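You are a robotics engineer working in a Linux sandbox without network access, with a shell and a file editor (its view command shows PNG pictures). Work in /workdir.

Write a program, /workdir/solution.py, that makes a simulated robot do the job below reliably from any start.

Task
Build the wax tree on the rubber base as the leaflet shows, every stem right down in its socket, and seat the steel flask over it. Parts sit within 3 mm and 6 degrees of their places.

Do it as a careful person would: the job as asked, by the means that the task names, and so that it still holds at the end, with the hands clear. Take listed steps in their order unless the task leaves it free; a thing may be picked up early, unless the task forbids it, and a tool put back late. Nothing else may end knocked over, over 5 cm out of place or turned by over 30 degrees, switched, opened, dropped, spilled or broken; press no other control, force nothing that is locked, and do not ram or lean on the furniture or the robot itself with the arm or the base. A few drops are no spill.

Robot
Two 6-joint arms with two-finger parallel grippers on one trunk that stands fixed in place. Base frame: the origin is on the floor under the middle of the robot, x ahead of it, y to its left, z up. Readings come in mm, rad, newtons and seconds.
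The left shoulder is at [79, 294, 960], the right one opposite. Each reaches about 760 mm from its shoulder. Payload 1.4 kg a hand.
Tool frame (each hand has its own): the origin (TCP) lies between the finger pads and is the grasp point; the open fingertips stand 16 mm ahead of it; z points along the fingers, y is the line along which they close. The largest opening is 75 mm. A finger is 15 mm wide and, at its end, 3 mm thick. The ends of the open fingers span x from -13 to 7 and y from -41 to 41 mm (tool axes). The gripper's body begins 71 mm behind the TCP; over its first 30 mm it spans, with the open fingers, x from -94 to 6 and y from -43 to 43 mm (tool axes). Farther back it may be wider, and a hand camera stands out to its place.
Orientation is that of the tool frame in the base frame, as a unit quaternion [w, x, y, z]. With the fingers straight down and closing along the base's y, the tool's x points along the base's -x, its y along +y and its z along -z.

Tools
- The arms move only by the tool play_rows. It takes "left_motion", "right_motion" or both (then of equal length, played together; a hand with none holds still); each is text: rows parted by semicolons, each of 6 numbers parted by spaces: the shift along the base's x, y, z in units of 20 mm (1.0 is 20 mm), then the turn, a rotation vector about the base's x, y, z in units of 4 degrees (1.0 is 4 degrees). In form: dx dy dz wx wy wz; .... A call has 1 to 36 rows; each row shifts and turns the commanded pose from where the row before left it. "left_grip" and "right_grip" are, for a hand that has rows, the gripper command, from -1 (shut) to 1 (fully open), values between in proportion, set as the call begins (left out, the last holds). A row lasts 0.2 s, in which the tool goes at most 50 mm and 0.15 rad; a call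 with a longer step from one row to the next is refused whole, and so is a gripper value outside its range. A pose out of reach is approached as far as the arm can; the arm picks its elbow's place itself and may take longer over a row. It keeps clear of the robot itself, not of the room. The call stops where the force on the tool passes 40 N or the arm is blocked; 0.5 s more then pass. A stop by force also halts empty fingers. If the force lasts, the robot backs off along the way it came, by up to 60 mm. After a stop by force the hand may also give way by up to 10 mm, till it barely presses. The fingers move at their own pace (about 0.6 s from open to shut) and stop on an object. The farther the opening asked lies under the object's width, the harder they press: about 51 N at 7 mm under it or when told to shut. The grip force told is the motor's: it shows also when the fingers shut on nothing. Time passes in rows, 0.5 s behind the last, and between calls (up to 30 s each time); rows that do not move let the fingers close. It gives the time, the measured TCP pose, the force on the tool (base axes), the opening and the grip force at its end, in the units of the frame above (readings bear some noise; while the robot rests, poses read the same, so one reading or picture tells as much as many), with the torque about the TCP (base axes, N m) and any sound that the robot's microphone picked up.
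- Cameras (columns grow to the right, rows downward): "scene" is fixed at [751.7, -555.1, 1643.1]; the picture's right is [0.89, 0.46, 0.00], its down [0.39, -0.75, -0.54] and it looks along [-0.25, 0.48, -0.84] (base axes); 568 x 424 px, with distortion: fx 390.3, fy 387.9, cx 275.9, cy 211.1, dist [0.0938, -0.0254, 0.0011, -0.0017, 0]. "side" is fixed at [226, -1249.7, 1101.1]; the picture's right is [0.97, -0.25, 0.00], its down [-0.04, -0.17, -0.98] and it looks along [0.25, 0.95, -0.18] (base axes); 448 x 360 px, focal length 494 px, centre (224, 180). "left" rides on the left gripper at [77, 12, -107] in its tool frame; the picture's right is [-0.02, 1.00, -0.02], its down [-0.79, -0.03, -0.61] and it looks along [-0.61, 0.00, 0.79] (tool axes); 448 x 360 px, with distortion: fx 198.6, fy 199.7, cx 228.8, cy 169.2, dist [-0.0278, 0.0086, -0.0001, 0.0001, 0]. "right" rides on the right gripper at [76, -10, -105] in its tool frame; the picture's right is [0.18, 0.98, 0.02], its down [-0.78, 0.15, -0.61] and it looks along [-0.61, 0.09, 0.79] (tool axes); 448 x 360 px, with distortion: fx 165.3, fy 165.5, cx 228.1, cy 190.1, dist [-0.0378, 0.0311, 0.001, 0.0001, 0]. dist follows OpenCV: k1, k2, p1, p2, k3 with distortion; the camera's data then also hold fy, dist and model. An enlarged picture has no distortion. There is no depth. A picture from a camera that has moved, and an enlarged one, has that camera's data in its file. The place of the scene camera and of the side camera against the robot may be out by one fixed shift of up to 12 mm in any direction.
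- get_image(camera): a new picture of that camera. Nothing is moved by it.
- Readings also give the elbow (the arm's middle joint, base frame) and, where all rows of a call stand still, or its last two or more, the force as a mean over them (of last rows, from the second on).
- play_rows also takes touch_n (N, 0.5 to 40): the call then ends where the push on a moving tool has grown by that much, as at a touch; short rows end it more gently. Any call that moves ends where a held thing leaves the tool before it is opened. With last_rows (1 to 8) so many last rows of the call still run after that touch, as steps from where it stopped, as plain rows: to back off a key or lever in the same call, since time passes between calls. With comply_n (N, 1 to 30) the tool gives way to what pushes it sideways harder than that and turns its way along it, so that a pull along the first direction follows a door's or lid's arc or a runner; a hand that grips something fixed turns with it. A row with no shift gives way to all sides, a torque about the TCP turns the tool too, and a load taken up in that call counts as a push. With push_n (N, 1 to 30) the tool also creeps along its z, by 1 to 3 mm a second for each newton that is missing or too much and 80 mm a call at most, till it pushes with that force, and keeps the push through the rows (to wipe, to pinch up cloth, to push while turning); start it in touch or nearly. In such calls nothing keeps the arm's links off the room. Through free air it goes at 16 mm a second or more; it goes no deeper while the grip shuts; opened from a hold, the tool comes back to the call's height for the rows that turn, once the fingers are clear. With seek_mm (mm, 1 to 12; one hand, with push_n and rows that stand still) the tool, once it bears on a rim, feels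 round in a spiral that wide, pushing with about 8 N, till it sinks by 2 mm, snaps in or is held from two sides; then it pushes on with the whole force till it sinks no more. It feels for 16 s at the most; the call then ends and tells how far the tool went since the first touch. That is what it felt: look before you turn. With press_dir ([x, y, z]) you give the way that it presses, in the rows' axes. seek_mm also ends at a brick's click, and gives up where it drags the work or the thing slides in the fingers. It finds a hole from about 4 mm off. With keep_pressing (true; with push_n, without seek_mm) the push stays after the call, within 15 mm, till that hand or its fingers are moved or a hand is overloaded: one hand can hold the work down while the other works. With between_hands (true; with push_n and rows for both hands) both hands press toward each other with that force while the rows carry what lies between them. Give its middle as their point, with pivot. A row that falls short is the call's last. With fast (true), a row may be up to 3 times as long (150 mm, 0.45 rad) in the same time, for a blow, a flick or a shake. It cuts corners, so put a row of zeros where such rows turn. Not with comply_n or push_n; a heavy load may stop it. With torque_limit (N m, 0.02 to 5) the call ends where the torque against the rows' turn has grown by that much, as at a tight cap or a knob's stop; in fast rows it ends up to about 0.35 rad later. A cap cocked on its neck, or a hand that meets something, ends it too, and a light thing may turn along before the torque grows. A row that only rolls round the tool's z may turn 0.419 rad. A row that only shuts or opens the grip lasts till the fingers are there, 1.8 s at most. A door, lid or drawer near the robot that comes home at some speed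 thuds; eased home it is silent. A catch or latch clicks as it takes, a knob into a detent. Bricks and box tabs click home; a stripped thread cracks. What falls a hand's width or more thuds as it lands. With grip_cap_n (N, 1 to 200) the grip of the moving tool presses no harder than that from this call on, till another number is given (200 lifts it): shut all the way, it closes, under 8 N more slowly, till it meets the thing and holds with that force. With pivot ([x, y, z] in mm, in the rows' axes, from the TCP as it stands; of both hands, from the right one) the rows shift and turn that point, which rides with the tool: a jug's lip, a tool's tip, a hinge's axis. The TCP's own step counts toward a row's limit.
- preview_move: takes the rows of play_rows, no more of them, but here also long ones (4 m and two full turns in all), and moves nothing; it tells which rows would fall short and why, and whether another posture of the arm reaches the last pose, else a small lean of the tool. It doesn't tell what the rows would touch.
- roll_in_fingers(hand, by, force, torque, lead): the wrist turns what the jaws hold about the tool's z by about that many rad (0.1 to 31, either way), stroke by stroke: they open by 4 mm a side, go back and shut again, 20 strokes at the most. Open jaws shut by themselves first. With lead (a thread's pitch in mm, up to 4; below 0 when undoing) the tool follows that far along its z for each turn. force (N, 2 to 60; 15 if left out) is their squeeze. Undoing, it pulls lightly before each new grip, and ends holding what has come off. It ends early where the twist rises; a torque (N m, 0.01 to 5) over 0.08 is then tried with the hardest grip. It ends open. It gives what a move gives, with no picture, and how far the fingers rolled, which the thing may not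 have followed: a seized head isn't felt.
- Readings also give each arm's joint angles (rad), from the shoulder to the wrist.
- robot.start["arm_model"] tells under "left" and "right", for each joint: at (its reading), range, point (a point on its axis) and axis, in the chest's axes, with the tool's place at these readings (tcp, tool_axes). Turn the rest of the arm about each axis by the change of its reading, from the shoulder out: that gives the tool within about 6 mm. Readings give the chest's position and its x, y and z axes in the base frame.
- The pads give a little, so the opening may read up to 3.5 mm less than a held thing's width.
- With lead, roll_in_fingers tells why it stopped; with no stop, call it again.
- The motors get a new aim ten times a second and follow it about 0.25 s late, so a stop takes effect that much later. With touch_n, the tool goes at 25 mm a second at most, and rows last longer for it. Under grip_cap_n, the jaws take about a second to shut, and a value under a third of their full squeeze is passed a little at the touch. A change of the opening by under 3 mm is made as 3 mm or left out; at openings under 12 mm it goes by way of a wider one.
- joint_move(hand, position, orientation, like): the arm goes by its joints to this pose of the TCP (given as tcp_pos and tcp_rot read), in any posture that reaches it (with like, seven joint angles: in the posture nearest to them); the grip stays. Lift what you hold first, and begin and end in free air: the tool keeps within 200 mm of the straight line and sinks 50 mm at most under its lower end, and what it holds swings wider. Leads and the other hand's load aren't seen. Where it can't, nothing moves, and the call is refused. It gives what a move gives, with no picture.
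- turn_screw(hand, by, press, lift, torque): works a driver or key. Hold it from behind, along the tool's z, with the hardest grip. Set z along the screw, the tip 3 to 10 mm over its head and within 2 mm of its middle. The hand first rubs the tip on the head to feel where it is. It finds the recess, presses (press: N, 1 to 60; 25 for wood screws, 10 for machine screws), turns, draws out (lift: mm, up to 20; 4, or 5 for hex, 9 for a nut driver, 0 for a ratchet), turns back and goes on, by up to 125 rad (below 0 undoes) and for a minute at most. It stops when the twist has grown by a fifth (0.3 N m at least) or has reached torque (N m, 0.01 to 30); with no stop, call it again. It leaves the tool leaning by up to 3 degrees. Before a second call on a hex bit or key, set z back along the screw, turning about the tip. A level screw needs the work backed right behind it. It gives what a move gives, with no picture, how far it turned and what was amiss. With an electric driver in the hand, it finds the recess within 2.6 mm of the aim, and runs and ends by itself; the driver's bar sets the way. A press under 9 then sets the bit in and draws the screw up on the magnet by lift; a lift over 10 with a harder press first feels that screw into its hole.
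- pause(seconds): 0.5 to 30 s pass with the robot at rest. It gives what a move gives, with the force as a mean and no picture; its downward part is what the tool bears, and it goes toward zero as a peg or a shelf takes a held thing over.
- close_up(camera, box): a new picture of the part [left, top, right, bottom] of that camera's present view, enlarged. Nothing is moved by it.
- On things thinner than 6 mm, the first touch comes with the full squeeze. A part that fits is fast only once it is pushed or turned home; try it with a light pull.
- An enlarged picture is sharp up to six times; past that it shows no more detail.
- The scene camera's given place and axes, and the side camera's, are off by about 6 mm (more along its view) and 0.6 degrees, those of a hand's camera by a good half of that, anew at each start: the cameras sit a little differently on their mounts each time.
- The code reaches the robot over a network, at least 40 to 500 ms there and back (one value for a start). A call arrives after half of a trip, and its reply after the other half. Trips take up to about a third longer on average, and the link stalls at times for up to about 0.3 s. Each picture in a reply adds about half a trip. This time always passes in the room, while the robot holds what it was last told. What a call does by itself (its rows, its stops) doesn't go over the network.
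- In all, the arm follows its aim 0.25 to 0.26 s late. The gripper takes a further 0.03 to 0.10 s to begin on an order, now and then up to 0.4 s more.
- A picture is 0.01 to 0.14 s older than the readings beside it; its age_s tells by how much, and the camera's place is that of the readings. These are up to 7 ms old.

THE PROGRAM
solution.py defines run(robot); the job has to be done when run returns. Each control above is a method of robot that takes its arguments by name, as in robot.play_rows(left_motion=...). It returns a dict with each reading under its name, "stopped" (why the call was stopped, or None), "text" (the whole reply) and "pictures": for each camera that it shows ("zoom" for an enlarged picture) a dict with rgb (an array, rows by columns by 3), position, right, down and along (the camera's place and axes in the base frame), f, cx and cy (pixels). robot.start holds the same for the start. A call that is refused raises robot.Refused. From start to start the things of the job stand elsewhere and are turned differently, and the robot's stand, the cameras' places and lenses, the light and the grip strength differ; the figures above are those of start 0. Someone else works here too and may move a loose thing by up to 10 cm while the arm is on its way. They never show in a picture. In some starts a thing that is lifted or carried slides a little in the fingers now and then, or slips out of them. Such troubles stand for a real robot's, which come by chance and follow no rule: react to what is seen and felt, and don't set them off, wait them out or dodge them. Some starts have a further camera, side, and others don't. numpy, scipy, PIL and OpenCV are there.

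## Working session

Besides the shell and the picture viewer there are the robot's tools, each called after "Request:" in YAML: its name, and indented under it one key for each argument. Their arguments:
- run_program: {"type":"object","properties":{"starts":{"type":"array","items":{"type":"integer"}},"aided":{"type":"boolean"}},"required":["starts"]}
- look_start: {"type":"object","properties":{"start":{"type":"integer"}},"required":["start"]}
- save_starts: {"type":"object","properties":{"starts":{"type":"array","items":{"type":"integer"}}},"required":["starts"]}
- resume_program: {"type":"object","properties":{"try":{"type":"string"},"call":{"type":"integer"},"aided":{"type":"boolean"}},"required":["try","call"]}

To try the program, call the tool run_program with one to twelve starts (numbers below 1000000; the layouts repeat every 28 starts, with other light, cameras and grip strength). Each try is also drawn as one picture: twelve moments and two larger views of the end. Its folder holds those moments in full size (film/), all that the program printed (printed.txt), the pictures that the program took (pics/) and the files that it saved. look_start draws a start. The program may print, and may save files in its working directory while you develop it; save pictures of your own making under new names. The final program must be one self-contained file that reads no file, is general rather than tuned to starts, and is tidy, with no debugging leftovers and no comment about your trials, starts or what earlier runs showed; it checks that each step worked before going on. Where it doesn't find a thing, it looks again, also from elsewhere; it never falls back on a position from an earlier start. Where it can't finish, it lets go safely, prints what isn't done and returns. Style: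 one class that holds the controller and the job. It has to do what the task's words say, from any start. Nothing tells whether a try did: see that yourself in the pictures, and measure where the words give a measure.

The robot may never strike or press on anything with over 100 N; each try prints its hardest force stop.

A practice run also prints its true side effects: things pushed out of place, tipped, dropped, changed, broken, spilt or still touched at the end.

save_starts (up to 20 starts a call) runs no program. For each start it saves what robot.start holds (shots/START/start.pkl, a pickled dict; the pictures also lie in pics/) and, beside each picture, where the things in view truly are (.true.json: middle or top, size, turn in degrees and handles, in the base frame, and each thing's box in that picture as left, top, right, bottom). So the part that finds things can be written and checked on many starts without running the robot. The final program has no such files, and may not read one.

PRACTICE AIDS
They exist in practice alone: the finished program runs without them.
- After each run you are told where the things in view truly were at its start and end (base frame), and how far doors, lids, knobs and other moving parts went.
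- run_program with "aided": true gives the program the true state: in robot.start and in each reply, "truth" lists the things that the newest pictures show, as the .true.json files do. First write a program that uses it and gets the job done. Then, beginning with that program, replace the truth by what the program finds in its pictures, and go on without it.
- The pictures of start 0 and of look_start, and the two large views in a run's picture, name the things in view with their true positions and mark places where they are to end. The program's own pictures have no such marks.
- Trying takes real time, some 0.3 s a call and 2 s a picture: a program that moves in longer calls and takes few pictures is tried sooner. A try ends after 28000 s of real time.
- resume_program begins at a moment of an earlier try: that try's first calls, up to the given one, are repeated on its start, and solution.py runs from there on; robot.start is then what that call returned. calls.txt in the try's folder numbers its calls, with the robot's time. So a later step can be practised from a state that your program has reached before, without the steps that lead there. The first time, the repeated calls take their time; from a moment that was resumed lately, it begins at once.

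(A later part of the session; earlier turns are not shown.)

```bash
cd /workdir && cat src/g_move.py src/h_hand.py
```

```text
    # ------------------------------------------------------------ keeping clear

    def body(self, arm):
        return bulk(arm, arm.q, 0, arm.width)

    def obstacles(self, *but):
        """Points on all that stands on the bench, part by part."""
        return [self.surface(thing) for thing in self.known(*but, *[arm.load for arm in self.arms])]

    def headroom(self, points, wary=False):
        """Height of points over the bench and the holders; if wary, over all that might stand there."""
        tops = self.clutter[cells(points)]
        return points[..., 2] - self.bench.T[2, 3] - np.where(wary | (tops < LEVELS[2]), tops, RACK_HEIGHT)

    def clearance(self, body, obstacles, rival=None):
        """For each posture of an arm: its distance from what is known, and how deep it dips into what is not."""
        hand = hand_studs(body)
        room = np.minimum((self.headroom(hand) + GRAZE).min(1), (self.headroom(body.balls) - body.radii).min(1) - 3)
        room = np.minimum(room, trunk_distance(body))
        if rival:
            room = np.minimum(room, arms_distance(body, rival))
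            obstacles = obstacles + list(hand_studs(rival))
        for points in obstacles:
            middle = points.mean(0)
            near = hand_distance(body, [middle])[:, 0] < np.linalg.norm(points - middle, axis=1).max() + np.where(room > 0, 30, -np.inf)
            room[near] = np.minimum(room[near], hand_distance(body, points, near).min(1))
        if obstacles:
            room = np.minimum(room, arm_distance(body, np.vstack(obstacles)) - 5)
        dip = np.maximum(-self.headroom(hand[:, GRAZE == 0], True).min(1), (body.radii - self.headroom(body.balls, True)).max(1))
        return room, np.maximum(dip, 0)

    def route(self, arm, q, rival=None):
        """A clear path to a posture, or None."""
        obstacles, best = self.obstacles(), (np.inf, None)
        nearest = KDTree(np.vstack(obstacles + (list(hand_studs(rival)) if rival else []) + [np.zeros(3)]))
        for height, drawn_in in itertools.product((0, 70, 120, 180, 250, 330), (0, 90, 250)):
            if drawn_in and best[0] < 25:
                continue
            ends = [arm.goal, q]
            path = eased_path(arm, [ends[0], *[raised(arm, end, self.bench.T[2, 3] + height, drawn_in) for end in ends], ends[1]], TRAVEL_PACE)
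            body = bulk(arm, path, arm.width, arm.width)
            room, dip = self.clearance(body, obstacles, rival)
            low = apply(body.T @ arm.load.T, arm.load.kind.studs) if arm.load else apply(body.T, [16 * Z])
            if arm.load:
                room = np.minimum(room, np.minimum(nearest.query(low, distance_upper_bound=40)[0] - 4, self.headroom(low)).min(1))
            dip = np.maximum(dip, -self.headroom(low, True).min(1))
            cost = 0.1 * len(path) + np.sum(np.maximum(1 - room / 28, 0) ** 2) * 8 + dip.sum() / 40
            if room[-1] < -1.5 and not height + drawn_in: log("  END", room[-1].round(1), self.clearance(body, [])[0][-1].round(1), self.clearance(body, obstacles)[0][-1].round(1), rival and arms_distance(body, rival)[-1].round(1))  # DEV
            if room.min() > min(8, room[0] - 1.5, max(room[-1], 0) - 1.5) and cost < best[0]:
                best = cost, path
        return best[1]

    # ------------------------------------------------------------ moving

    def play(self, arm, aims, **options):
        """Sends postures as rows. The robot rounds each row, so the sum of what was sent is kept."""
        rows = []
        for T in tool_at(arm, np.array(aims)):
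            distance, angle = gap(arm.sent, T)
            for left in range(int(max(distance / 48, angle / 0.145)) + 1, 0, -1):
                step, spin = np.round((T[:3, 3] - arm.sent[:3, 3]) / left, 1), np.round(rotvec(T @ inverse(arm.sent)) / left, 3)
                arm.sent = pose((turn(spin) @ arm.sent)[:3, :3], arm.sent[:3, 3] + step)
                rows.append(" ".join(f"{value:.6f}" for value in np.r_[step / 20, spin / (4 * DEG)]))
        for first in range(0, len(rows), 36):
            reply = self.robot.play_rows(**{f"{arm.name}_motion": ";".join(rows[first:first + 36])}, **options)
            self.take_readings(reply)
            self.reply = reply  # DEV
            reason = reply["stopped"] or next((value for key, value in reply.items() if "out of reach" in key), None)
            if reason:
                self.start_afresh(arm, reply)
                raise RuntimeError(f"the {arm.name} arm was stopped: {reason}")

    def start_afresh(self, arm, reply):
        """After a stop it is unknown how far the command had got, so it is set to where the arm is."""
        arm.sent = tool_pose(reply, arm.name)
        with contextlib.suppress(self.robot.Refused):
            self.take_readings(self.robot.joint_move(hand=arm.name, position=reply[f"{arm.name}_tcp_pos"], orientation=reply[f"{arm.name}_tcp_rot"],
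                                                     like=reply[f"{arm.name}_joint angles"]))
        self.relax(arm)

    def relax(self, arm):
        """Makes the place where an arm has come to rest its goal, so that it presses on nothing."""
        arm.goal, arm.trim, arm.lead = arm.q, arm.read - arm.q, np.zeros(6)

    def follow(self, arm, postures, **options):
        """Moves through postures, one a row, leading each joint by as much as its friction holds it back."""
        if leeway(arm, np.array(postures)).min() < min(-0.1, leeway(arm, arm.goal) - 0.03):
            raise RuntimeError(f"the {arm.name} arm does not reach that far")
        aims = []
        for q in postures:
            arm.lead, arm.goal = np.clip(arm.lead + 4 * (q - arm.goal), -arm.friction, arm.friction), q
            aims.append(np.clip(q + arm.lead + arm.trim, arm.ends[0] + 0.015, arm.ends[1] - 0.015))
        self.play(arm, aims + aims[-1:], **options)

    def slide(self, arm, T, pace=4.0):
        self.follow(arm, straight_path(arm, tool_at(arm, arm.goal), T, pace))

    def wiggle(self, arm, about, radius, twist):
        """Spirals the tool out and in again round the z of a frame, twisting to and fro about it."""
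        T, share = tool_at(arm, arm.goal), np.linspace(0, 1, 30)
        waves = np.sin(np.pi * share) ** 0.5 * np.array([np.cos(8 * np.pi * share), np.sin(8 * np.pi * share), np.sin(6 * np.pi * share)])
        self.follow(arm, [joints(arm, nudge(about, np.r_[radius * x, radius * y, 0, 0, 0, twist * z]) @ inverse(about) @ T) for x, y, z in waves.T])

    def set_opening(self, arm, width):
        self.follow(arm, [arm.goal], **{f"{arm.name}_grip": float(np.clip(width / 37.5 - 1, -1, 1))})

    def measure_friction(self, arm):
        """Comes to one posture from both sides: half the difference is what each joint's friction holds back."""
        centre, stops = arm.goal, []
        for side in (1, -1, 1, -1):
            self.follow(arm, [centre + side * share * np.array([0.05, -0.05, 0.06, -0.06, -0.06, 0.06]) for share in (0.5, 1, 1, *np.linspace(1, 0, 8))])
            stops.append(side * arm.read)
        arm.friction = np.abs(np.mean(stops, axis=0))

    def take_post(self, arm, focus, across, distance=190, rival=None, groups=(), scenery=()):
        """Moves an empty hand, clear of the other arm, to where its camera has a good view of a point.

        Each group of points should show among the scenery, best when seen along across: a direction, or the axes of a plane.
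        """
        q, eye = np.vstack([arm.goal, arm.lookouts.q]), np.concatenate([[self.world(arm.camera)], arm.lookouts.eye])
        seen = apply(inverse(eye), focus + 30 * np.vstack([np.eye(3), -np.eye(3)]))
        own = np.vstack([apply(inverse(arm.mount), shape.points)[shape.faces] for shape in (fingers(arm.width), fingers(0), PALM_SHAPE)])
        sees = in_view(arm.camera.lens, seen, 0.03).all(1)
        sees[sees] = (first_hits(own, seen[sees].reshape(-1, 3)).reshape(-1, 6) == 0).all(1)
        sight = eye[:, :3, 3] - focus
        cost = np.abs(np.linalg.norm(sight, axis=1) - distance) / 130 + 12 * ~sees + 0.5 * np.abs(q - arm.goal) @ [1, 1, 0.6, 0.3, 0.3, 0.2]
        cost += 4 * (1 - np.linalg.norm(unit(sight) @ np.atleast_2d(across).T, axis=1))
        cost = self.vary(cost)
        cost[0] -= 1
        shortlist = np.r_[np.argsort(cost)[:250], np.argsort(cost)[250::40]]
        room, dip = self.clearance(bulk(arm, q[shortlist], 0, 75), self.obstacles(), rival or self.body(arm.other))
        shortlist, cost = shortlist[room > 25], (cost[shortlist] + dip / 5 + 30 / np.maximum(room, 1))[room > 25]
        for points in groups:
            cost += 5 * (1 - visible_share(points, eye[shortlist, :3, 3], scenery))
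        for index in shortlist[np.argsort(cost)[:6]]:
            if index == 0:
                return
            path = self.route(arm, q[index], self.body(arm.other))
            if path is not None:
                arm.trim = -arm.errors[0]
                return self.follow(arm, path)
        raise RuntimeError(f"the {arm.name} arm finds no way to make room")

    # ------------------------------------------------------------ taking and letting go

    def travel(self, arm, q):
        path = self.route(arm, q, self.body(arm.other))
        if path is None:
            raise RuntimeError(f"no clear way for the {arm.name} arm")
        self.follow(arm, path)

    def arrive(self, arm, poses, focus, watched, across):
        """Takes a hand to the first of the poses that it will work in, and posts the other hand to watch.

        watched lists parts and where they will be.
        """
        postures = joints(arm, np.array(poses))
        path = self.route(arm, postures[0])
        if path is None:
            raise RuntimeError(f"no clear way for the {arm.name} arm")
        scenery = self.scenery_round(focus) + self.arm_scenery(arm, postures[-1], 2.5) + [prop(thing.kind.shape, T) for thing, T in watched if thing is arm.load]
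        groups = [nearest_few(apply(T, thing.kind.studs), focus) for thing, T in watched]
        self.take_post(arm.other, focus, across, 190, bulk(arm, np.vstack([path[::3], postures]), 0, arm.width), groups, scenery)
        self.travel(arm, postures[0])

    def observe(self, arm, thing, marks=()):
        """Looks at a part with both hands' cameras, and at the parts that mark its seat. It has to show, and so has one of those."""
        things = [*marks, thing]
        *marked, seen = self.look(arm.camera, things) | self.look(arm.other.camera, things)
        lacking = [thing] * (not seen) + list(marks[-1:]) * (not any(marked))
        if lacking:
            self.doubted += lacking
            raise RuntimeError(f"the {lacking[0].kind.name} is not where it was")

    def make_up(self, arm, share):
        """Aims from now on so as to make up for a share of what the joints have missed."""
        arm.trim = np.clip(arm.trim + share * (arm.goal - arm.q), -arm.errors[0] - 0.13, -arm.errors[0] + 0.13)

    def come_again(self, arm, T, run_up):
        """Backs off and comes to T anew, so that the joints stop as they did the last time."""
        q = joints(arm, T)
        self.follow(arm, [*straight_path(arm, tool_at(arm, arm.goal), tool_at(arm, q + run_up), 4), *np.linspace(q + run_up, q, 8)])
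        self.note_arrival(arm, q + run_up)  # DEV

    def back_out(self, arm):
        """Leaves a tight place by the way that was noted for it."""
        way, arm.way_out = arm.way_out, None
        if way is not None:
            self.slide(arm, shift(way) @ tool_at(arm, arm.goal), 3 + np.linalg.norm(way) / 40)

    def dock(self, arm, thing, grip):
        """Brings open fingers round a part. Gives how far they are off the grip, between the pads.

        For a rough grip they are lined up over the part and then lowered.
        """
        def off_by(height):
            self.unsettle(thing, 0.5)
            self.observe(arm, thing)
            miss = difference(shift(height * Z) @ self.world(thing) @ grip.T @ shift(10 * Z), arm.T @ shift(10 * Z))
            log(f"  dock [{self.robot.n}]", height, miss[:3].round(1), (miss[3:] / DEG).round(), "F", arm.force.round())  # DEV
            return miss

        tolerance = np.r_[np.array([1.3, 1.8, 1.3]) * max(thing.kind.catch, 1), np.full(3, 0.1 if grip.rough else 0.06)]
        if np.any(np.abs(off_by(0) + STANDOFF * np.eye(6)[2]) > [20, 20, 20, 0.3, 0.3, 0.3]) or not self.has_room(arm, thing, grip):
            raise RuntimeError(f"the {thing.kind.name} lies otherwise than it seemed")
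        hover, back = (9, Z) if grip.rough else (0, -arm.T[:3, 2])
        run_up, unloaded = run_up_for(arm, self.world(thing) @ grip.T, 12 * back), arm.force
        arm.way_out = STANDOFF * back
        self.make_up(arm, 1)
        for attempt in range(10):
            self.come_again(arm, shift(hover * Z) @ self.world(thing) @ grip.T, run_up)
            miss, push = off_by(hover), (arm.force - unloaded) @ back
            if np.all(np.abs(miss) < tolerance * (1 + 0.12 * attempt + (push > 6))):
                if hover:
                    self.slide(arm, shift(-(hover + grip.press + arm.T[2, :3] @ miss[:3]) * Z) @ tool_at(arm, arm.goal), 2)
                    miss = off_by(0)
                if not hover or np.all(np.abs(miss) < tolerance * [2, 1.6, 2 + grip.press, 2, 2, 2]):
                    return miss
            elif push > 8:
                break
            else:
                self.make_up(arm, 0.7)
        raise RuntimeError(f"the {arm.name} hand does not get round the {thing.kind.name}")

    def grasp(self, arm, thing, grip):
        """Shuts a hand that stands off a part on it."""
        miss, arm.grip = self.dock(arm, thing, grip), grip
        self.follow(arm, 4 * [arm.goal], **{f"{arm.name}_grip": -1.0, "grip_cap_n": thing.kind.squeeze})
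        log("  closed", arm.width, self.reply[f"{arm.name}_gripper_force"])  # DEV
        if not 0.35 * grip.width < arm.width < grip.width + (1.5 if thing.kind is SPRUE else 7):
            self.release(arm)
            raise RuntimeError(f"the {arm.name} hand did not get hold of the {thing.kind.name}")
        self.assume(thing, arm, inverse(nudge(grip.T @ shift(10 * Z), miss * [1, 0, 1, 0, 1, 0]) @ shift(-10 * Z)), spread(0.3, grip.rough * np.array([4, 10, 4])))
        arm.load, thing.seat, thing.seated = thing, None, False
        self.unsettle(thing, 3)

    def pick(self, arm, thing, grip):
        T, lift = self.world(thing) @ grip.T, self.lift_for(thing)
        log("PICK", thing.kind.name, self.middle(thing).round(), arm.name, round(grip.width, 1), inverse(grip.T)[:3, 2:].T.ravel().round(1), "pitch", round(np.arcsin(min(-T[2, 2], 1)) / DEG))  # DEV
        self.set_opening(arm, grip.width + grip.opening)
        sight = T[:3, :3] @ unit(arm.mount[:3, 3])
        self.arrive(arm, [T @ shift(-STANDOFF * Z), shift(lift) @ T, T], apply(T, 10 * Z), [(thing, self.world(thing))], skew(sight))
        if thing.parent is self.bench and thing.kind not in (BASE, FLASK):
            self.check_turn(thing)
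        self.grasp(arm, thing, grip)
        arm.way_out = lift
        self.back_out(arm)
        self.observe(arm, thing)
        self.make_up(arm, 0.8)
        log("  in hand", (difference(grip.T, inverse(thing.T)) * [1, 1, 1, 57, 57, 57]).round(1))  # DEV

    def hand_over(self, giver, offer, grip):
        taker, thing = giver.other, giver.load
        log("PASS", *self.note, grip.width, inverse(grip.T)[:3, 2:].T.ravel().round(1))  # DEV
        self.set_opening(taker, grip.width + grip.opening)
        self.arrive(giver, [tool_at(giver, offer)], apply(tool_at(giver, offer), 10 * Z), [], Z)
        self.observe(giver, thing)
        self.travel(taker, joints(taker, self.world(thing) @ grip.T @ shift(-STANDOFF * Z)))
        self.grasp(taker, thing, grip)
        taker.way_out = None
        self.release(giver)
        self.observe(taker, thing)
        log("  in hand", (difference(grip.T, inverse(thing.T)) * [1, 1, 1, 57, 57, 57]).round(1))  # DEV

    def release(self, arm):
        """Opens a hand and draws it back."""
        self.relax(arm)
        self.follow(arm, [arm.goal])
        arm.load, arm.way_out = None, -STANDOFF * arm.T[:3, 2]
        self.set_opening(arm, arm.width + min(arm.grip.opening, OPEN_TO_LEAVE))
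        self.back_out(arm)

    def set_down(self, arm, seat, twin):
        """Lays what a hand holds on the bench."""
        thing, T = arm.load, self.bench.T @ seat.T @ twin
        log("SET", thing.kind.name, T[:3, 3], arm.name)  # DEV
        self.arrive(arm, [shift(height * Z) @ T @ inverse(thing.T) for height in (25, 0)], T[:3, 3], [(thing, T)], Z)
        self.observe(arm, thing)
        for camera in (arm.camera, arm.other.camera):
            self.get_bearings(camera, 2)
        self.make_up(arm, 1)
        arm.way_out = 30 * Z
        self.slide(arm, shift(-3 * Z) @ T @ inverse(thing.T), 2.5)
        self.assume(thing, self.bench, seat.T, thing.kind.rests[0].doubt / 9)
        thing.rest, thing.seat, thing.seated = thing.kind.rests[0], seat, thing is self.base
        self.release(arm)
        self.observe(arm, thing)

    def put_aside(self, arm):
        """Lets what a hand holds go just over a free place of the bench, however it may come to lie."""
        thing, body = arm.load, self.body(arm)
        low = min(self.surface(thing)[:, 2].min(), hand_studs(body)[..., 2].min() - 3) - self.bench.T[2, 3]
        middle = self.middle(thing) * [1, 1, 0]
        poses = np.array([shift(spot + (2 - low) * Z) @ turn(yaw * Z) @ shift(-middle) @ arm.T
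                          for spot in self.free_spots(thing, 8) for yaw in np.arange(0, 360, 15) * DEG])
        costs = self.grip_costs(arm, poses, arm.width, 0, 25 * Z, OPEN_TO_LEAVE, self.obstacles())
        log("ASIDE", thing.kind.name, costs.min())  # DEV
        if costs.min() == np.inf:
            self.travel(arm, arm.home)
            raise RuntimeError(f"no place to put the {thing.kind.name}")
        T = poses[self.vary(costs).argmin()]
        self.arrive(arm, [shift(25 * Z) @ T, T], T[:3, 3], [], Z)
        self.slide(arm, T, 3)
        self.lose(thing)
        self.release(arm)

    # ------------------------------------------------------------ fitting

    def misfit(self, thing, seat):
        """How far a part's tip is beside and above its place in a seat, and by how much the part leans and is twisted."""
        tip = shift(thing.kind.tip)
        miss = min((difference(self.world(seat.parent) @ seat.T @ twin @ tip, self.world(thing) @ tip) for twin in thing.kind.twins),
                   key=lambda miss: abs(miss[5]))
        return Record(aside=np.hypot(*miss[:2]), height=miss[2], lean=np.hypot(*miss[3:5]), twist=abs(miss[5]),
                      all=miss,  # DEV
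                      )

    def sits_well(self, thing):
        miss = self.misfit(thing, thing.seat)
        return miss.aside < 2.8 and miss.height < 2.5 and (thing.kind is FLASK or miss.twist < (3 + self.failures) * DEG)

    def check_fit(self, arm, thing, seat, touched):
        hubs = [hub for hub in self.things if hub.kind is HUB and hub.seated]
        self.unsettle(thing, touched)
        self.unsettle(seat.parent, touched)
        self.observe(arm, thing, (hubs or [self.base]) * (thing.kind is HUB) + [seat.parent])
        self.note_fit(arm, thing, seat)  # DEV
        return self.misfit(thing, seat)

    def insert(self, arm, seat, twin):
        """Brings what a hand holds over a seat and down into it. Lets go only once it is seen to be in."""
        thing, kind = arm.load, arm.load.kind
        log("INSERT", kind.name, arm.name, (self.world(seat.parent) @ seat.T)[:3, 2])  # DEV

        def tool(height):
            return self.world(seat.parent) @ seat.T @ twin @ shift(height * Z) @ inverse(thing.T)

        mouth = tool(seat.depth) @ thing.T
        focus, axis = apply(mouth, kind.tip), mouth[:3, 2]
        across = unit(np.cross(axis, (tool(seat.depth) @ arm.mount)[:3, 3] - focus))
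        self.arrive(arm, [tool(seat.clear + 22), tool(0), tool(seat.depth)], focus, [(thing, mouth), (seat.parent, self.world(seat.parent))], across)
        self.check_fit(arm, thing, seat, 0.5)
        self.make_up(arm, 1)
        height, run_up = seat.clear + 2, run_up_for(arm, tool(seat.depth), 12 * axis)
        for attempt in range(18):
            arm.way_out = (seat.clear + 22 - height) * axis
            self.come_again(arm, tool(height), run_up)
            miss = self.check_fit(arm, thing, seat, 0.2)
            if height > seat.depth + 2 and miss.aside < 4:
                height = max(height - 28, seat.depth + 2)
            elif miss.aside < kind.catch * (0.8 + 0.03 * attempt) and miss.lean < 3 * DEG:
                if self.push_home(arm, seat, tool):
                    break
                continue
            self.make_up(arm, 0.6)
        else:
            raise RuntimeError(f"the {kind.name} does not go in")
        self.attach(thing, seat.parent)
        thing.seat = seat
        self.release(arm)
        self.check_fit(arm, thing, seat, 2)
        thing.seated = self.sits_well(thing)
        if not thing.seated:
            raise RuntimeError(f"the {kind.name} sits badly")

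    def push_home(self, arm, seat, tool):
        """Pushes a part that hovers over its seat down, circling where it catches. Draws it out again if that fails or the seat gives way."""
        thing, place = arm.load, self.world(seat)
        axis, miss, stuck, stalls = place[:3, 2], self.misfit(thing, seat), False, 0
        aim = seat.depth - 5.5
        T = shift((aim - miss.height) * axis) @ tool_at(arm, arm.goal)
        while stalls < 3 and max(miss.aside, gap(place, self.world(seat))[0] - 1) < 1.5 + thing.kind.catch:
            arm.way_out = (seat.clear + 22 - aim) * axis
            self.slide(arm, T, 1.8 if aim > seat.depth - 12 else 3)
            if stuck:
                self.wiggle(arm, self.world(thing), 1.5 + 0.7 * stalls, (1 if thing.kind in TIERS else 4 + 1.5 * stalls) * DEG)
            before, miss = miss, self.check_fit(arm, thing, seat, 1 + stuck)
            if aim < 0 and miss.height < 1.5 + 0.4 * stalls:
                return True
            stuck = miss.height > max(aim + 2.5, 1.5)
            stalls += stuck and miss.height > before.height - 1.5
            aim = max(miss.height - (5 + stalls if stuck or miss.height > seat.depth - 4.5 else 20), -2 - stalls)
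            T = tool(aim)
        self.slide(arm, shift((seat.depth + 5 - aim) * axis) @ T, 3)
        return False
```

```bash
cd /workdir && cat src/i_plan.py src/j_job.py
```

```text
    # ------------------------------------------------------------ choosing grips and places

    def vary(self, costs):
        """Costs, upset the more the more steps have just failed, so that the next try differs."""
        return costs + min(self.failures, 4) * (2 * self.random.random() + self.random.random(np.shape(costs)))

    def grip_costs(self, arm, tools, widths, cost, lift, opening, obstacles):
        """Adds what it costs to have the tool at each pose, to come or go with open fingers and to lift."""
        stages = joints(arm, np.array([tools, tools @ shift(-STANDOFF * Z), shift(lift) @ tools]))
        spare = leeway(arm, stages).min(0)
        cost = cost + np.where(spare > 0.02, 0.25 / np.maximum(spare, 0.02), np.inf)
        for q, weight in zip(stages, (10, 5, 3)):
            live = np.isfinite(cost)
            if live.any():
                spans = [np.broadcast_to(span, live.shape)[live] for span in (widths, widths + opening)]
                room, dip = self.clearance(bulk(arm, q[live], *spans), obstacles)
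                cost[live] += np.where(room > 1, weight / np.clip(room, 1, 25), np.inf) + np.minimum(np.sqrt(dip), 8)
        return cost

    def has_room(self, arm, thing, grip):
        q = joints(arm, self.world(thing) @ grip.T)
        return leeway(arm, q) > -0.05 and self.clearance(bulk(arm, q, grip.width, grip.width + grip.opening), self.obstacles(thing))[0][0] > -0.5

    def lift_for(self, thing):
        return 30 * Z if thing.parent is self.bench else (thing.seat.clear + 20) * self.world(thing)[:3, 2]

    def taking_costs(self, arm, thing, T, lift=30 * Z):
        kind = thing.kind
        return self.grip_costs(arm, T @ kind.twins[:, None] @ kind.grips.T, kind.grips.width, own_costs(kind), lift, kind.grips.opening, self.obstacles(thing))

    def fitting_costs(self, arm, seat, grips, tree=()):
        """What each twin of each grip costs at a seat. The hand's camera has to see a ring's stem."""
        kind, T = seat.kind, self.world(seat.parent) @ seat.T
        tools, ousted = T @ kind.twins[:, None] @ grips.T, [thing for thing in self.things if thing.seat is seat or thing.kind is kind is BASE]
        obstacles = self.obstacles(*ousted) + [apply(item.T, studs(item.shape, 5)) for item in tree]
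        if seat.parent is self.bench:
            return self.grip_costs(arm, tools, grips.width, 0, 25 * Z, OPEN_TO_LEAVE, obstacles)
        cost = self.grip_costs(arm, tools, grips.width, np.where(grips.rough, np.inf, 0), (seat.clear + 22) * T[:3, 2], OPEN_TO_LEAVE, obstacles)
        live = np.isfinite(cost)
        if kind in TIERS and live.any():
            marks = apply(T, kind.tip + seat.depth * Z + np.array([(0, y, z) for y in (-4, 4) for z in (2, 9)]))
            tree = tree or [item for item in self.scenery() if item.owner and item.owner.seat and item.owner not in ousted]
            cost[live] += 10 * (1 - visible_share(marks, (tools[live] @ arm.mount)[:, :3, 3], tree))
        return cost

    def ways_to_fit(self, thing, T, lift, fitting):
        """For each seat, given its fitting costs: the cheapest way to get a part there from T, as (cost, arm, grip)."""
        kind, ways = thing.kind, [[] for _ in fitting]
        for arm in self.arms:
            taking = self.vary(self.taking_costs(arm, thing, T, lift))
            best = taking.min(0)
            passed = [k for k in np.argsort(best + 5 * ~kind.grips.rough)[[0, 1, 2, 4, 7, 11, 16]] if kind in TIERS and best[k] < np.inf]
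            passing = [passing_table(arm, kind, k) for k in passed]
            for costs, found in zip(fitting, ways):
                onward = np.minimum(costs[arm], RELAY_COST)
                onward[passed] = np.minimum(onward[passed], [PASSING_COST + (table + costs[arm.other]).min() for table in passing])
                found.append(((taking + onward).min(), arm, cheapest_grip(kind, taking + onward)))
        return [min(found, key=lambda way: way[0]) for found in ways]

    def seat_costs(self, seat):
        return {arm: self.fitting_costs(arm, seat, seat.kind.grips).min(0) for arm in self.arms}

    def meeting(self, giver, onward):
        """The cheapest way to pass on what a hand holds: (cost, the giver's posture, the taker's grip)."""
        taker, thing = giver.other, giver.load
        costs = self.vary(passing_costs(giver, thing.kind, thing.T, giver.width, min(giver.grip.opening, OPEN_TO_LEAVE)) + onward)
        offers = np.tile(np.eye(4), (20000, 1, 1))
        offers[:, :3, :3] = Rotation.random(len(offers), self.random).as_matrix()
        offers[:, :3, 3] = self.random.uniform([280, -150, 80], [520, 150, 320], (len(offers), 3)) + self.bench.T[:3, 3]
        giving = joints(giver, np.array([offers, offers @ shift(-STANDOFF * Z)]))
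        live = leeway(giver, giving).min(0) > 0.25
        offers, giving, obstacles, best = offers[live], giving[:, live], self.obstacles(), (np.inf, None, None)
        for _ in range(min(6, np.isfinite(costs).sum())):
            cost, grip = costs.min(), cheapest_grip(thing.kind, costs)
            costs.flat[costs.argmin()] = np.inf
            taking = joints(taker, np.array([offers @ thing.T @ grip.T @ shift(-back * Z) for back in (0, STANDOFF)]))
            spare = np.minimum(leeway(taker, taking), leeway(giver, giving)).min(0)
            effort = 0.3 / np.maximum(spare, 0.01) + 0.08 * np.abs(giving[0] - giver.goal).sum(1)
            for n in np.argsort(effort)[:min(25, (spare > 0.1).sum())]:
                bodies = bulk(giver, giving[:, n], 0, giver.width), bulk(taker, taking[:, n], 0, 30)
                rooms, dips = np.hstack([self.clearance(body, obstacles) for body in bodies])
                least = min(rooms.min() - 15, arms_distance(*bodies).min())
                total = PASSING_COST + cost + effort[n] + 15 / np.clip(least, 1e-3, 30) + dips.max() / 25
                if least > 3 and total < best[0]:
                    best = total, giving[0, n], grip
                    self.note = round(cost, 1), round(least), offers[n, :3, 3].round()  # DEV
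        return best

    def free_spots(self, thing, count):
        """Places on the bare bench with room for a part, well apart, the handiest for both arms first."""
        free = (self.bare > 1).astype(np.uint8)
        for points in self.obstacles(thing):
            free[cells(points)] = 0
        room = CELL * cv2.distanceTransform(free, cv2.DIST_L2, 5) - min(thing.kind.shape.radius, 57)
        cost = np.where(room > 8, np.linalg.norm(BENCH_GRID - HANDY_PLACE, axis=-1) - 2 * np.minimum(room, 45), np.inf)
        spots = []
        while len(spots) < count and cost.min() < np.inf:
            spots.append(BENCH_GRID.reshape(-1, 3)[cost.argmin()])
            cost[np.linalg.norm(BENCH_GRID - spots[-1], axis=-1) < 40] = np.inf
        return spots

    def bench_seat(self, kind, spot, yaw):
        return make_seat(kind, self.bench, shift(spot) @ turn(yaw * Z) @ kind.rests[0].T, 0)

    def relay(self, arm, seat):
        """Sets a part down where it can be taken anew with a grip that suits its seat."""
        thing, fitting, best = arm.load, [self.seat_costs(seat)], (np.inf,)
        for spot, yaw in itertools.product(self.free_spots(thing, 5), range(0, 360 if thing.kind in TIERS else 90, 30)):
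            place = self.bench_seat(thing.kind, spot, yaw * DEG)
            costs = self.fitting_costs(arm, place, held_grip(arm))
            if costs.min() < np.inf:
                cost = costs.min() + self.ways_to_fit(thing, self.bench.T @ place.T, 30 * Z, fitting)[0][0]
                best = min(best, (cost, place, thing.kind.twins[costs.argmin()]), key=lambda way: way[0])
        if best[0] < np.inf:
            self.set_down(arm, *best[1:])
        else:
            self.put_aside(arm)

    def site_cost(self, site):
        """How hard it would be to build the tree on a base at a site."""
        base = Record(parent=self.bench, T=site.T)
        sprue = sprue_seat(base)
        hubs = [hub_seat(sprue, tier) for tier in range(len(TIERS))]
        tree = [prop(seat.kind.shape, self.world(seat)) for seat in (site, sprue, hubs[0])]
        self.base.found = False
        costs = [min(40, *[(self.fitting_costs(arm, seat, seat.kind.grips, tree[:parts]) + own_costs(seat.kind)).min() for arm in self.arms])
                 for seat, parts in [(flask_seat(base), 1), (hubs[0], 2)] + [(seat, 3) for seat in ring_seats(hubs[0], TIERS[0])]]
        self.base.found = True
        self.note = costs  # DEV
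        return sum(costs)


    # ------------------------------------------------------------ finding the parts

    def go_home(self, arm):
        if np.any(arm.goal != arm.home):
            self.travel(arm, arm.home)

    def tour(self, thorough):
        """Searches the bench with the hands' cameras from several places; unless thorough, only till all parts are found."""
        for (aside, slant), (arm, side) in itertools.product(((300, 0.3), (50, 0.8)), zip(self.arms, (1, -1))):
            if not arm.load and (thorough or len(self.known()) < len(self.things)):
                ahead = np.mean([HANDY_PLACE] + [self.middle(thing) for thing in self.known()], axis=0)[0]
                with contextlib.suppress(RuntimeError):
                    self.take_post(arm, self.bench.T[:3, 3] + [ahead, side * aside, 0], unit(np.array([-0.25, side * slant, 1])), 330)
                    self.scan(arm.camera)
                    self.go_home(arm)

    def survey(self):
        """Gets to know the arms, the parts and the free room on the bench."""
        self.scan(self.fixed_cameras[0])
        for arm in self.arms:
            self.look_at_fingers(arm.camera, arm)
            self.scan(arm.camera)
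            self.measure_friction(arm)
            self.set_opening(arm, 20)
            self.look_at_fingers(arm.camera, arm)
        self.tour(True)
        log("missing", [thing.kind.name for thing in self.things if not thing.found])  # DEV

    def search(self, kind):
        """Looks for a missing part from where the hands are, then with all cameras and from other places."""
        log("SEARCH", kind.name)  # DEV
        for arm in self.arms:
            if self.missing(kind):
                self.scan(arm.camera)
        for arm in self.arms * bool(self.missing(kind)):
            with contextlib.suppress(RuntimeError):
                self.go_home(arm)
        for camera in self.fixed_cameras + [arm.camera for arm in self.arms]:
            if self.missing(kind):
                self.scan(camera)
        if self.missing(kind):
            self.tour(False)

    def find_base(self):
        """Finds where the base is and how it is turned."""
        if not self.base.found:
            self.search(BASE)
        for arm in sorted(self.arms, key=lambda arm: np.linalg.norm(arm.foot - self.middle(self.base))) * self.base.found:
            if not arm.load:
                tree = self.carried_by(self.base)
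                self.go_home(arm.other)
                self.take_post(arm, self.middle(self.base), unit(Z - 0.6 * X * bool(tree)), 230 if tree else 190)
                if tree:
                    self.check_turn(self.base)
                if self.look(arm.camera, [self.base] + tree)[0] if tree else self.read_hole(arm.camera):
                    self.base.checked = True
                    return
        self.lose(self.base)
        raise RuntimeError("the base is not to be seen")

    def check_tree(self, things):
        """Looks at parts of the tree from several sides, and notes whether they sit well. One that never shows is missing."""
        for arm in self.arms * 2:
            if things and not arm.load:
                focus = np.mean([self.middle(thing) for thing in things], axis=0)
                self.go_home(arm.other)
                self.take_post(arm, focus, unit(Z + self.random.normal(0, 1, 3) * [1, 1, 0]), 190, None,
                               [nearest_few(self.surface(thing), self.middle(thing) + 30 * Z) for thing in things], self.scenery_round(focus))
                self.unsettle(self.base, 3)
                self.look(arm.camera, [self.base])
                for thing in [thing for thing in things if self.look(arm.camera, [thing.parent, thing])[1]]:
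                    thing.seated = self.sits_well(thing) or bool(self.carried_by(thing))
                    things.remove(thing)
        for thing in things:
            if not self.carried_by(thing):
                self.lose(thing)

    # ------------------------------------------------------------ the job

    def occupant(self, seat):
        return next((thing for thing in self.things if thing.seat is seat and thing.seated), None)

    def steps(self):
        """The leaflet's steps, each as the seats that it fills."""
        yield [sprue_seat(self.base)]
        sprue = self.occupant(sprue_seat(self.base))
        for tier, kind in enumerate(TIERS):
            yield [hub_seat(sprue, tier)]
            yield ring_seats(self.occupant(hub_seat(sprue, tier)), kind)
        yield [flask_seat(self.base)]

    def open_seats(self):
        """What is left of the first step that is not done."""
        return next(filter(None, ([seat for seat in seats if not self.occupant(seat)] for seats in self.steps())), [])

    def choose_site(self):
        """A place for the base where the hands get at all sides of the tree, or None if they do where it is."""
        sites = [self.bench_seat(BASE, spot, yaw * DEG) for spot in self.free_spots(self.base, 6) for yaw in range(0, 90, 15)]
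        costs = [self.site_cost(make_seat(BASE, self.bench, self.base.T, 0)) - 5] + [self.site_cost(site) for site in sites]
        log("site", self.base.T[:2, 3].round(), round(costs[0] + 5), round(min(costs[1:], default=0)))  # DEV
        return ([None] + sites)[np.argmin(costs)]

    def fetch(self, seats):
        """Picks up a part for one of some seats, the hardest seat first."""
        kind = seats[0].kind
        things = [thing for thing in self.known() if thing.kind is kind and not thing.seated]
        things = [thing for thing in things if thing.seat in seats] or things
        if not things:
            self.search(kind)
            raise RuntimeError(f"a {kind.name} was missing")
        fitting = [self.seat_costs(seat) for seat in seats]
        ways = [self.ways_to_fit(thing, self.world(thing), self.lift_for(thing), fitting) for thing in things]
        costs = np.minimum([[way[0] for way in row] for row in ways], 1000)
        log("costs", costs.min(1).round(), costs.min(0).round())  # DEV
        i, j = min(zip(*linear_sum_assignment(costs)), key=lambda pair: costs[pair] - 2 * min(50, *map(np.min, fitting[pair[1]].values())))
        if costs[i, j] == 1000:
            raise RuntimeError(f"no hand can take the {kind.name}")
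        things[i].bound_for = seats[j]
        self.pick(ways[i][j][1], things[i], ways[i][j][2])

    def deliver(self, arm):
        """Takes what a hand holds a step nearer to its seat: into it, into the other hand or to a better place."""
        kind, seat = arm.load.kind, arm.load.bound_for
        onward = self.seat_costs(seat)[arm.other]
        direct = self.vary(self.fitting_costs(arm, seat, held_grip(arm)))
        passing = self.meeting(arm, onward) if kind in TIERS and direct.min() > PASSING_COST + onward.min() + 4 else (np.inf,)
        log("  direct", direct.min().round(1), "passing", round(passing[0], 1))  # DEV
        if min(direct.min(), passing[0]) > RELAY_COST + 10:
            self.relay(arm, seat)
        elif passing[0] < direct.min():
            self.hand_over(arm, *passing[1:])
        elif seat.parent is self.bench:
            self.set_down(arm, seat, kind.twins[direct.argmin()])
        else:
            self.insert(arm, seat, kind.twins[direct.argmin()])

    def recover(self):
        """After a step has failed: gets the hands clear, and finds out what has become of the parts in question."""
        known = self.known()
        for arm in self.arms:
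            self.back_out(arm)
        for arm in self.arms:
            if arm.load and not self.find_in_hand(arm):
                if arm.width < 0.35 * arm.grip.width:
                    self.lose(arm.load)
                else:
                    self.put_aside(arm)
        doubted, self.doubted = self.doubted, []
        for thing in doubted:
            if thing.parent is self.bench:
                self.lose(thing)
            elif thing.parent in self.things:
                self.find_base()
                self.check_tree([thing])
        for kind in {thing.kind for thing in known if not thing.found}:
            self.search(kind)

    def next_step(self):
        carrier = next((arm for arm in self.arms if arm.load), None)
        self.base.checked &= self.base.found
        if not self.base.checked:
            self.find_base()
        elif carrier and (carrier.load is self.base or carrier.load.bound_for in self.open_seats()):
            self.deliver(carrier)
        elif carrier:
            self.put_aside(carrier)
        elif self.base.seated or self.carried_by(self.base) or not (site := self.choose_site()):
            self.fetch(self.open_seats())
        else:
            self.fetch([site])

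    def build(self):
        """Works through the leaflet till it is done, or till step after step has brought nothing."""
        most = idle = 0
        while self.open_seats() and idle < 25:
            self.checkpoint()  # DEV
            try:
                if self.troubled:
                    self.recover()
                self.troubled = False
                self.next_step()
            except RuntimeError as trouble:
                log(f"TROUBLE [{self.robot.n}]", trouble)  # DEV
                self.troubled, self.failures = True, self.failures + 1
            done = sum(thing.seated for thing in self.things)
            idle, self.failures = (0, 0) if done > most else (idle + 1, self.failures)
            most = max(most, done)
```

```bash
cd /workdir && cat dev/debug.py dev/x6.py; cat mk.sh; cat dev/ed.py
```

```text
# ================= DEV harness
import pickle, time, traceback, os
np.set_printoptions(precision=2, suppress=True, linewidth=220)
SAVE = False
MAXFAIL = 4
import io, zlib, base64
def shared():
    S = {}
    for k in set(PARTS):
        S[k.name] = k
        for i, r in enumerate(k.rests): S[k.name, i] = r
    return S
def seat_table(things):
    return [sprue_seat(things[0]), flask_seat(things[0])]+[hub_seat(things[2], i) for i in range(3)]+[x for h in things[3:6] for k in TIERS for x in ring_seats(h, k)]
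def dump_state(b):
    ids = {id(v): k for k, v in shared().items()}; ids.update({id(a.lookouts): 'none' for a in b.arms}); ids[id(Record)] = 'Record'; f = io.BytesIO()
    class P(pickle.Pickler):
        def persistent_id(_, o): return ids.get(id(o))
    P(f).dump(({k: v for k, v in vars(b).items() if k not in ('robot', 'film', 'meas', 'arr', 'cases', 'last_fit', 'pending')}, seat_table(b.things))); return zlib.compress(f.getvalue())
def load_state(b, data):
    S = shared() | {'none': None, 'Record': Record}; L = [a.lookouts for a in b.arms]
    class U(pickle.Unpickler):
        def persistent_load(_, k): return S[k]
    V, old = U(io.BytesIO(zlib.decompress(data))).load(); fresh = b.frames; vars(b).update(V); new = dict(zip(old, seat_table(b.things)))
    for f, g in zip(b.frames, fresh):
        for k, v in vars(g).items(): vars(f).setdefault(k, v)
    for a, l in zip(b.arms, L): a.lookouts = l
    for t in b.things:
        for k in ('seat', 'bound_for'):
            if getattr(t, k, None) in new: setattr(t, k, new[getattr(t, k)])
LOG = open('log.txt', 'w')
def log(*a): print(*a, file=LOG, flush=True)
def draw(view, fits, k=1):
    im = cv2.resize((255*(view.rgb[..., ::-1]/255)**.75).astype(np.uint8), None, fx=k, fy=k, interpolation=cv2.INTER_CUBIC)
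    for f in fits:
        if f is None: continue
        for p, g, o in zip(pixels(view, apply(f.T, f.edge.local)), f.good, f.edge.outline):
            cv2.circle(im, tuple(np.round((p+.5)*k-.5).astype(int).tolist()), 0 if g else 1, ((0, 255, 255) if o else (255, 255, 0)) if g else (255, 0, 255), -1)
    return im
class Tap:
    def __init__(s, robot): s.r = robot; s.start = globals().get('START', robot.start); s.Refused = robot.Refused; s.n = 0; s.tape = []; s.wait = 0
    def __getattr__(s, name):
        def call(**k):
            s.n += 1; t = time.time()
            try: r = getattr(s.r, name)(**k)
            except s.Refused as e:
                s.tape.append((name, k, str(e))); log(f'[{s.n}] refused', name, e); raise
            finally: s.wait += time.time()-t
            s.tape.append((name, k, {a: ({c: {x: y for x, y in p.items() if x != 'rgb'} for c, p in b.items()} if a == 'pictures' else b) for a, b in r.items() if a != 'text'}))
            if r.get('stopped') or 'out of reach' in r['text'] or 'sound' in r['text'] or 'heard' in r['text']: log(f'[{s.n}] !!', [l for l in r['text'].split('\n') if not l.startswith(('left_', 'right_', 'chest', 'clock'))])
            return r
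        return call
class Dbg(WaxTreeBuilder):
    def __init__(s, robot):
        s.film = {}; s.meas = []; s.arr = []; s.cases = []; super().__init__(robot)
    def checkpoint(s):
        os.makedirs('ck', exist_ok=True); open(f'ck/{s.robot.n}.pkl', 'wb').write(dump_state(s)); log(f'  ck [{s.robot.n}]')
        if s.failures > MAXFAIL: raise KeyError('gave up')
    def note_fit(s, arm, thing, seat):
        m = s.misfit(thing, seat).all; log(f'  fit [{s.robot.n}]', m[:3].round(1), (m[3:]/DEG).round(1), 'F', np.round(s.reply[arm.name+'_ft_force']), 'lag', difference(tool_at(arm, arm.goal), arm.T)[:3].round(1))
    def note_arrival(s, arm, start): s.pending = (arm, start)
    def observe(s, arm, *things):
        r = super().observe(arm, *things)
        if getattr(s, 'pending', None):
            a, st = s.pending; s.pending = None; s.arr.append(dict(n=s.robot.n, arm=a.name, start=st, goal=a.goal, trim=a.trim, lead=a.lead, read=a.read, q=a.q, err=a.errors.copy(), J=a.motion[:, :6]))
        return r
    def keep(s, view, tag):
        view.fits = getattr(view, 'fits', [])+[s.last_fit]; view.tags = getattr(view, 'tags', [])+[tag]
        s.film[view.n] = (view.camera.name+' '+' '.join(view.tags), cv2.imencode('.jpg', draw(view, view.fits), [1, 88])[1].tobytes())
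    def photograph(s, *a, **k):
        v = super().photograph(*a, **k); v.n = s.robot.n; return v
    def track(s, view, thing):
        s.quiet = True; s.tries = 0
        if SAVE:
            g, J = s.relation(thing, view.camera); m = s.middle(thing); eye = s.world(view.camera)
            s.cases.append((view.n, view.camera.name, thing.kind.name, g, J@s.doubt@J.T, eye, m, [(i.shape.points, i.shape.faces, i.T, i.colour, i.middle, i.radius) for i in s.scenery(view.camera) if i.owner is not thing and occluders([i], eye, m, thing.kind.shape.radius+5)]))
        ok = super().track(view, thing); s.quiet = False; s.report(view, thing, thing.kind, ok); return ok
    def measure(s, view, frame, kind, *a, **k):
        ok = super().measure(view, frame, kind, *a, **k)
        if getattr(s, 'quiet', 0): s.tries += 1
        else: s.tries = 1; s.report(view, frame, kind, ok)
        return ok
    def report(s, view, frame, kind, ok):
        f = s.last_fit; name = getattr(kind, 'name', 'fingers')[:6]
        if ok: s.meas.append((view.n, view.camera.name, name, f.T, f.info, {a.name: a.read for a in s.arms}, frame.parent is s.bench, s.world(frame), getattr(frame, 'name', '')))
        t = f'{name} '+(f'q{f.quality:.2f} n{f.support} s{f.stem.sum()}/{len(f.stem)} m{f.twist@np.linalg.solve(s.last_doubt, f.twist):.0f}' if f else '-')+('*'*(s.tries-1) if ok else ' NO')
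        log(f'      [{view.n}] {view.camera.name} {t}', np.r_[f.twist[:3], f.twist[3:]/DEG].round(1) if f else ''); s.keep(view, t)
    def identify(s, view, kind, places):
        ok = super().identify(view, kind, places); f = s.last_fit
        log(f'    [{view.n}] identify', view.camera.name, kind.name, places[0].round(), f and round(f.quality, 2), ok)
        if not hasattr(view, 'fits'): s.keep(view, f'?{kind.name[:6]} {f and round(f.quality, 2)}')
        return ok
def run(robot):
    tap = Tap(robot); t0 = time.time(); b = Dbg(tap)
    try: main(b)
    except Exception: log(traceback.format_exc()); print(traceback.format_exc().strip().split('\n')[-1])
    finally:
        if 'truth' in robot.start:
            for c in ('left', 'right', 'scene'): tap.get_image(camera=c)
        print('seated', sum(t.seated for t in b.things[1:]), f'calls {tap.n} time {time.time()-t0:.0f} wait {tap.wait:.0f}')
        pickle.dump(b.film, open('film.pkl', 'wb')); pickle.dump(b.cases, open('cases.pkl', 'wb')); pickle.dump(b.arr, open('arr.pkl', 'wb')); pickle.dump(b.meas, open('meas.pkl', 'wb')); pickle.dump((tap.start, tap.tape), open('tape.pkl', 'wb'))
def main(b):
    b.survey(); b.build()
    for a in b.arms*2:
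        with contextlib.suppress(RuntimeError): b.go_home(a)
#!/bin/sh
cat src/[a-y]_*.py dev/debug.py dev/$1.py > solution.py && python3 -m py_compile solution.py
def sub(f,a,b,n=1):
    f=f if '/' in f else __import__('glob').glob(f'/workdir/src/{f}_*.py')[0]
    s=open(f).read(); assert a in s,(f,a); assert n==0 or s.count(a)==1,('many',a); open(f,'w').write(s.replace(a,b))
def cut(f,a,z,b):
    f=f if '/' in f else __import__('glob').glob(f'/workdir/src/{f}_*.py')[0]
    s=open(f).read(); i=s.index(a); j=s.index(z,i+1) if z else len(s); open(f,'w').write(s[:i]+b+s[j:])
```

```bash
cd /workdir; ls runs | tail -30; cat dev/replay.py; cat lg.sh
```

```text
023_start14
023_start8
024_start14
025_start13
025_start14
025_start8
026_start14
027_start14
028_start10
028_start25
028_start6
029_start10
029_start13
029_start14
029_start6
029_start8
030_start29
030_start31
030_start32
030_start34
030_start35
030_start36
030_start37
030_start38
030_start39
030_start41
r029_s10r
r029_s13r
r029_s14r
r029_s8r
# replay.py RUN [ck,ck|all] [v]: runs the present src from checkpoints on the taped replies, till the calls differ
import sys,os,glob,pickle,cv2,re,numpy as np
sys.path.insert(0,'/workdir/dev'); from crop import picmap
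D=sorted(glob.glob(f'/workdir/runs/*{sys.argv[1]}'))[-1]; out='/workdir/runs/r'+D.split('/')[-1][:3]+'_s'+D.split('start')[-1]+'r'; os.makedirs(out,exist_ok=True); os.chdir(out)
exec(compile(''.join(open(f).read() for f in sorted(glob.glob('/workdir/src/[a-y]_*.py'))+['/workdir/dev/debug.py']),'src','exec'))
ST,TAPE=pickle.load(open(D+'/tape.pkl','rb')); PICS=picmap(D); N=sorted(int(f[:-4]) for f in os.listdir(D+'/ck'))
class Off(Exception): pass
class Player:
    start=ST; Refused=KeyError; n=0
    def __getattr__(s,name):
        def call(**k):
            if s.n>=len(TAPE): raise Off
            nm,kk,r=TAPE[s.n]
            if nm!=name or k.get('camera')!=kk.get('camera') or set(k)!=set(kk): raise Off
            s.n+=1
            if isinstance(r,str): raise Off
            if name=='close_up': r={'pictures':{'zoom':r['pictures']['zoom']|{'rgb':cv2.imread(PICS[s.n])[...,::-1].copy()}}}
            return r
        return call
b=Dbg(Player()); MAXFAIL=99; b.checkpoint=lambda:0
for n in (N if sys.argv[2]=='all' else [max(k for k in N if k<=int(x)) for x in sys.argv[2].split(',')]):
    load_state(b,open(f'{D}/ck/{n}.pkl','rb').read()); b.robot.n=n; log(f'  ck [{n}]')
    try:
        if b.troubled: b.recover()
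        b.next_step()
    except Off: log('TROUBLE off tape',b.robot.n)
    except RuntimeError as e: log(f'TROUBLE [{b.robot.n}]',e)
pickle.dump(b.film,open('film.pkl','wb')); print(out)
#!/bin/sh
# lg.sh RUN [from to] : log without measurement lines (or with, in a call range)
d=$(ls -d runs/*$1 | tail -1)
if [ -z "$2" ]; then grep -v '^    ' $d/log.txt; else awk -v a=$2 -v b=$3 'match($0,/\[[0-9]+\]/){n=substr($0,RSTART+1,RLENGTH-2)+0} n>=a&&n<=b' $d/log.txt; fi | sed 's/  */ /g; s/\[ /[/g; s/\.\([] ]\)/\1/g' | cut -c1-170
```

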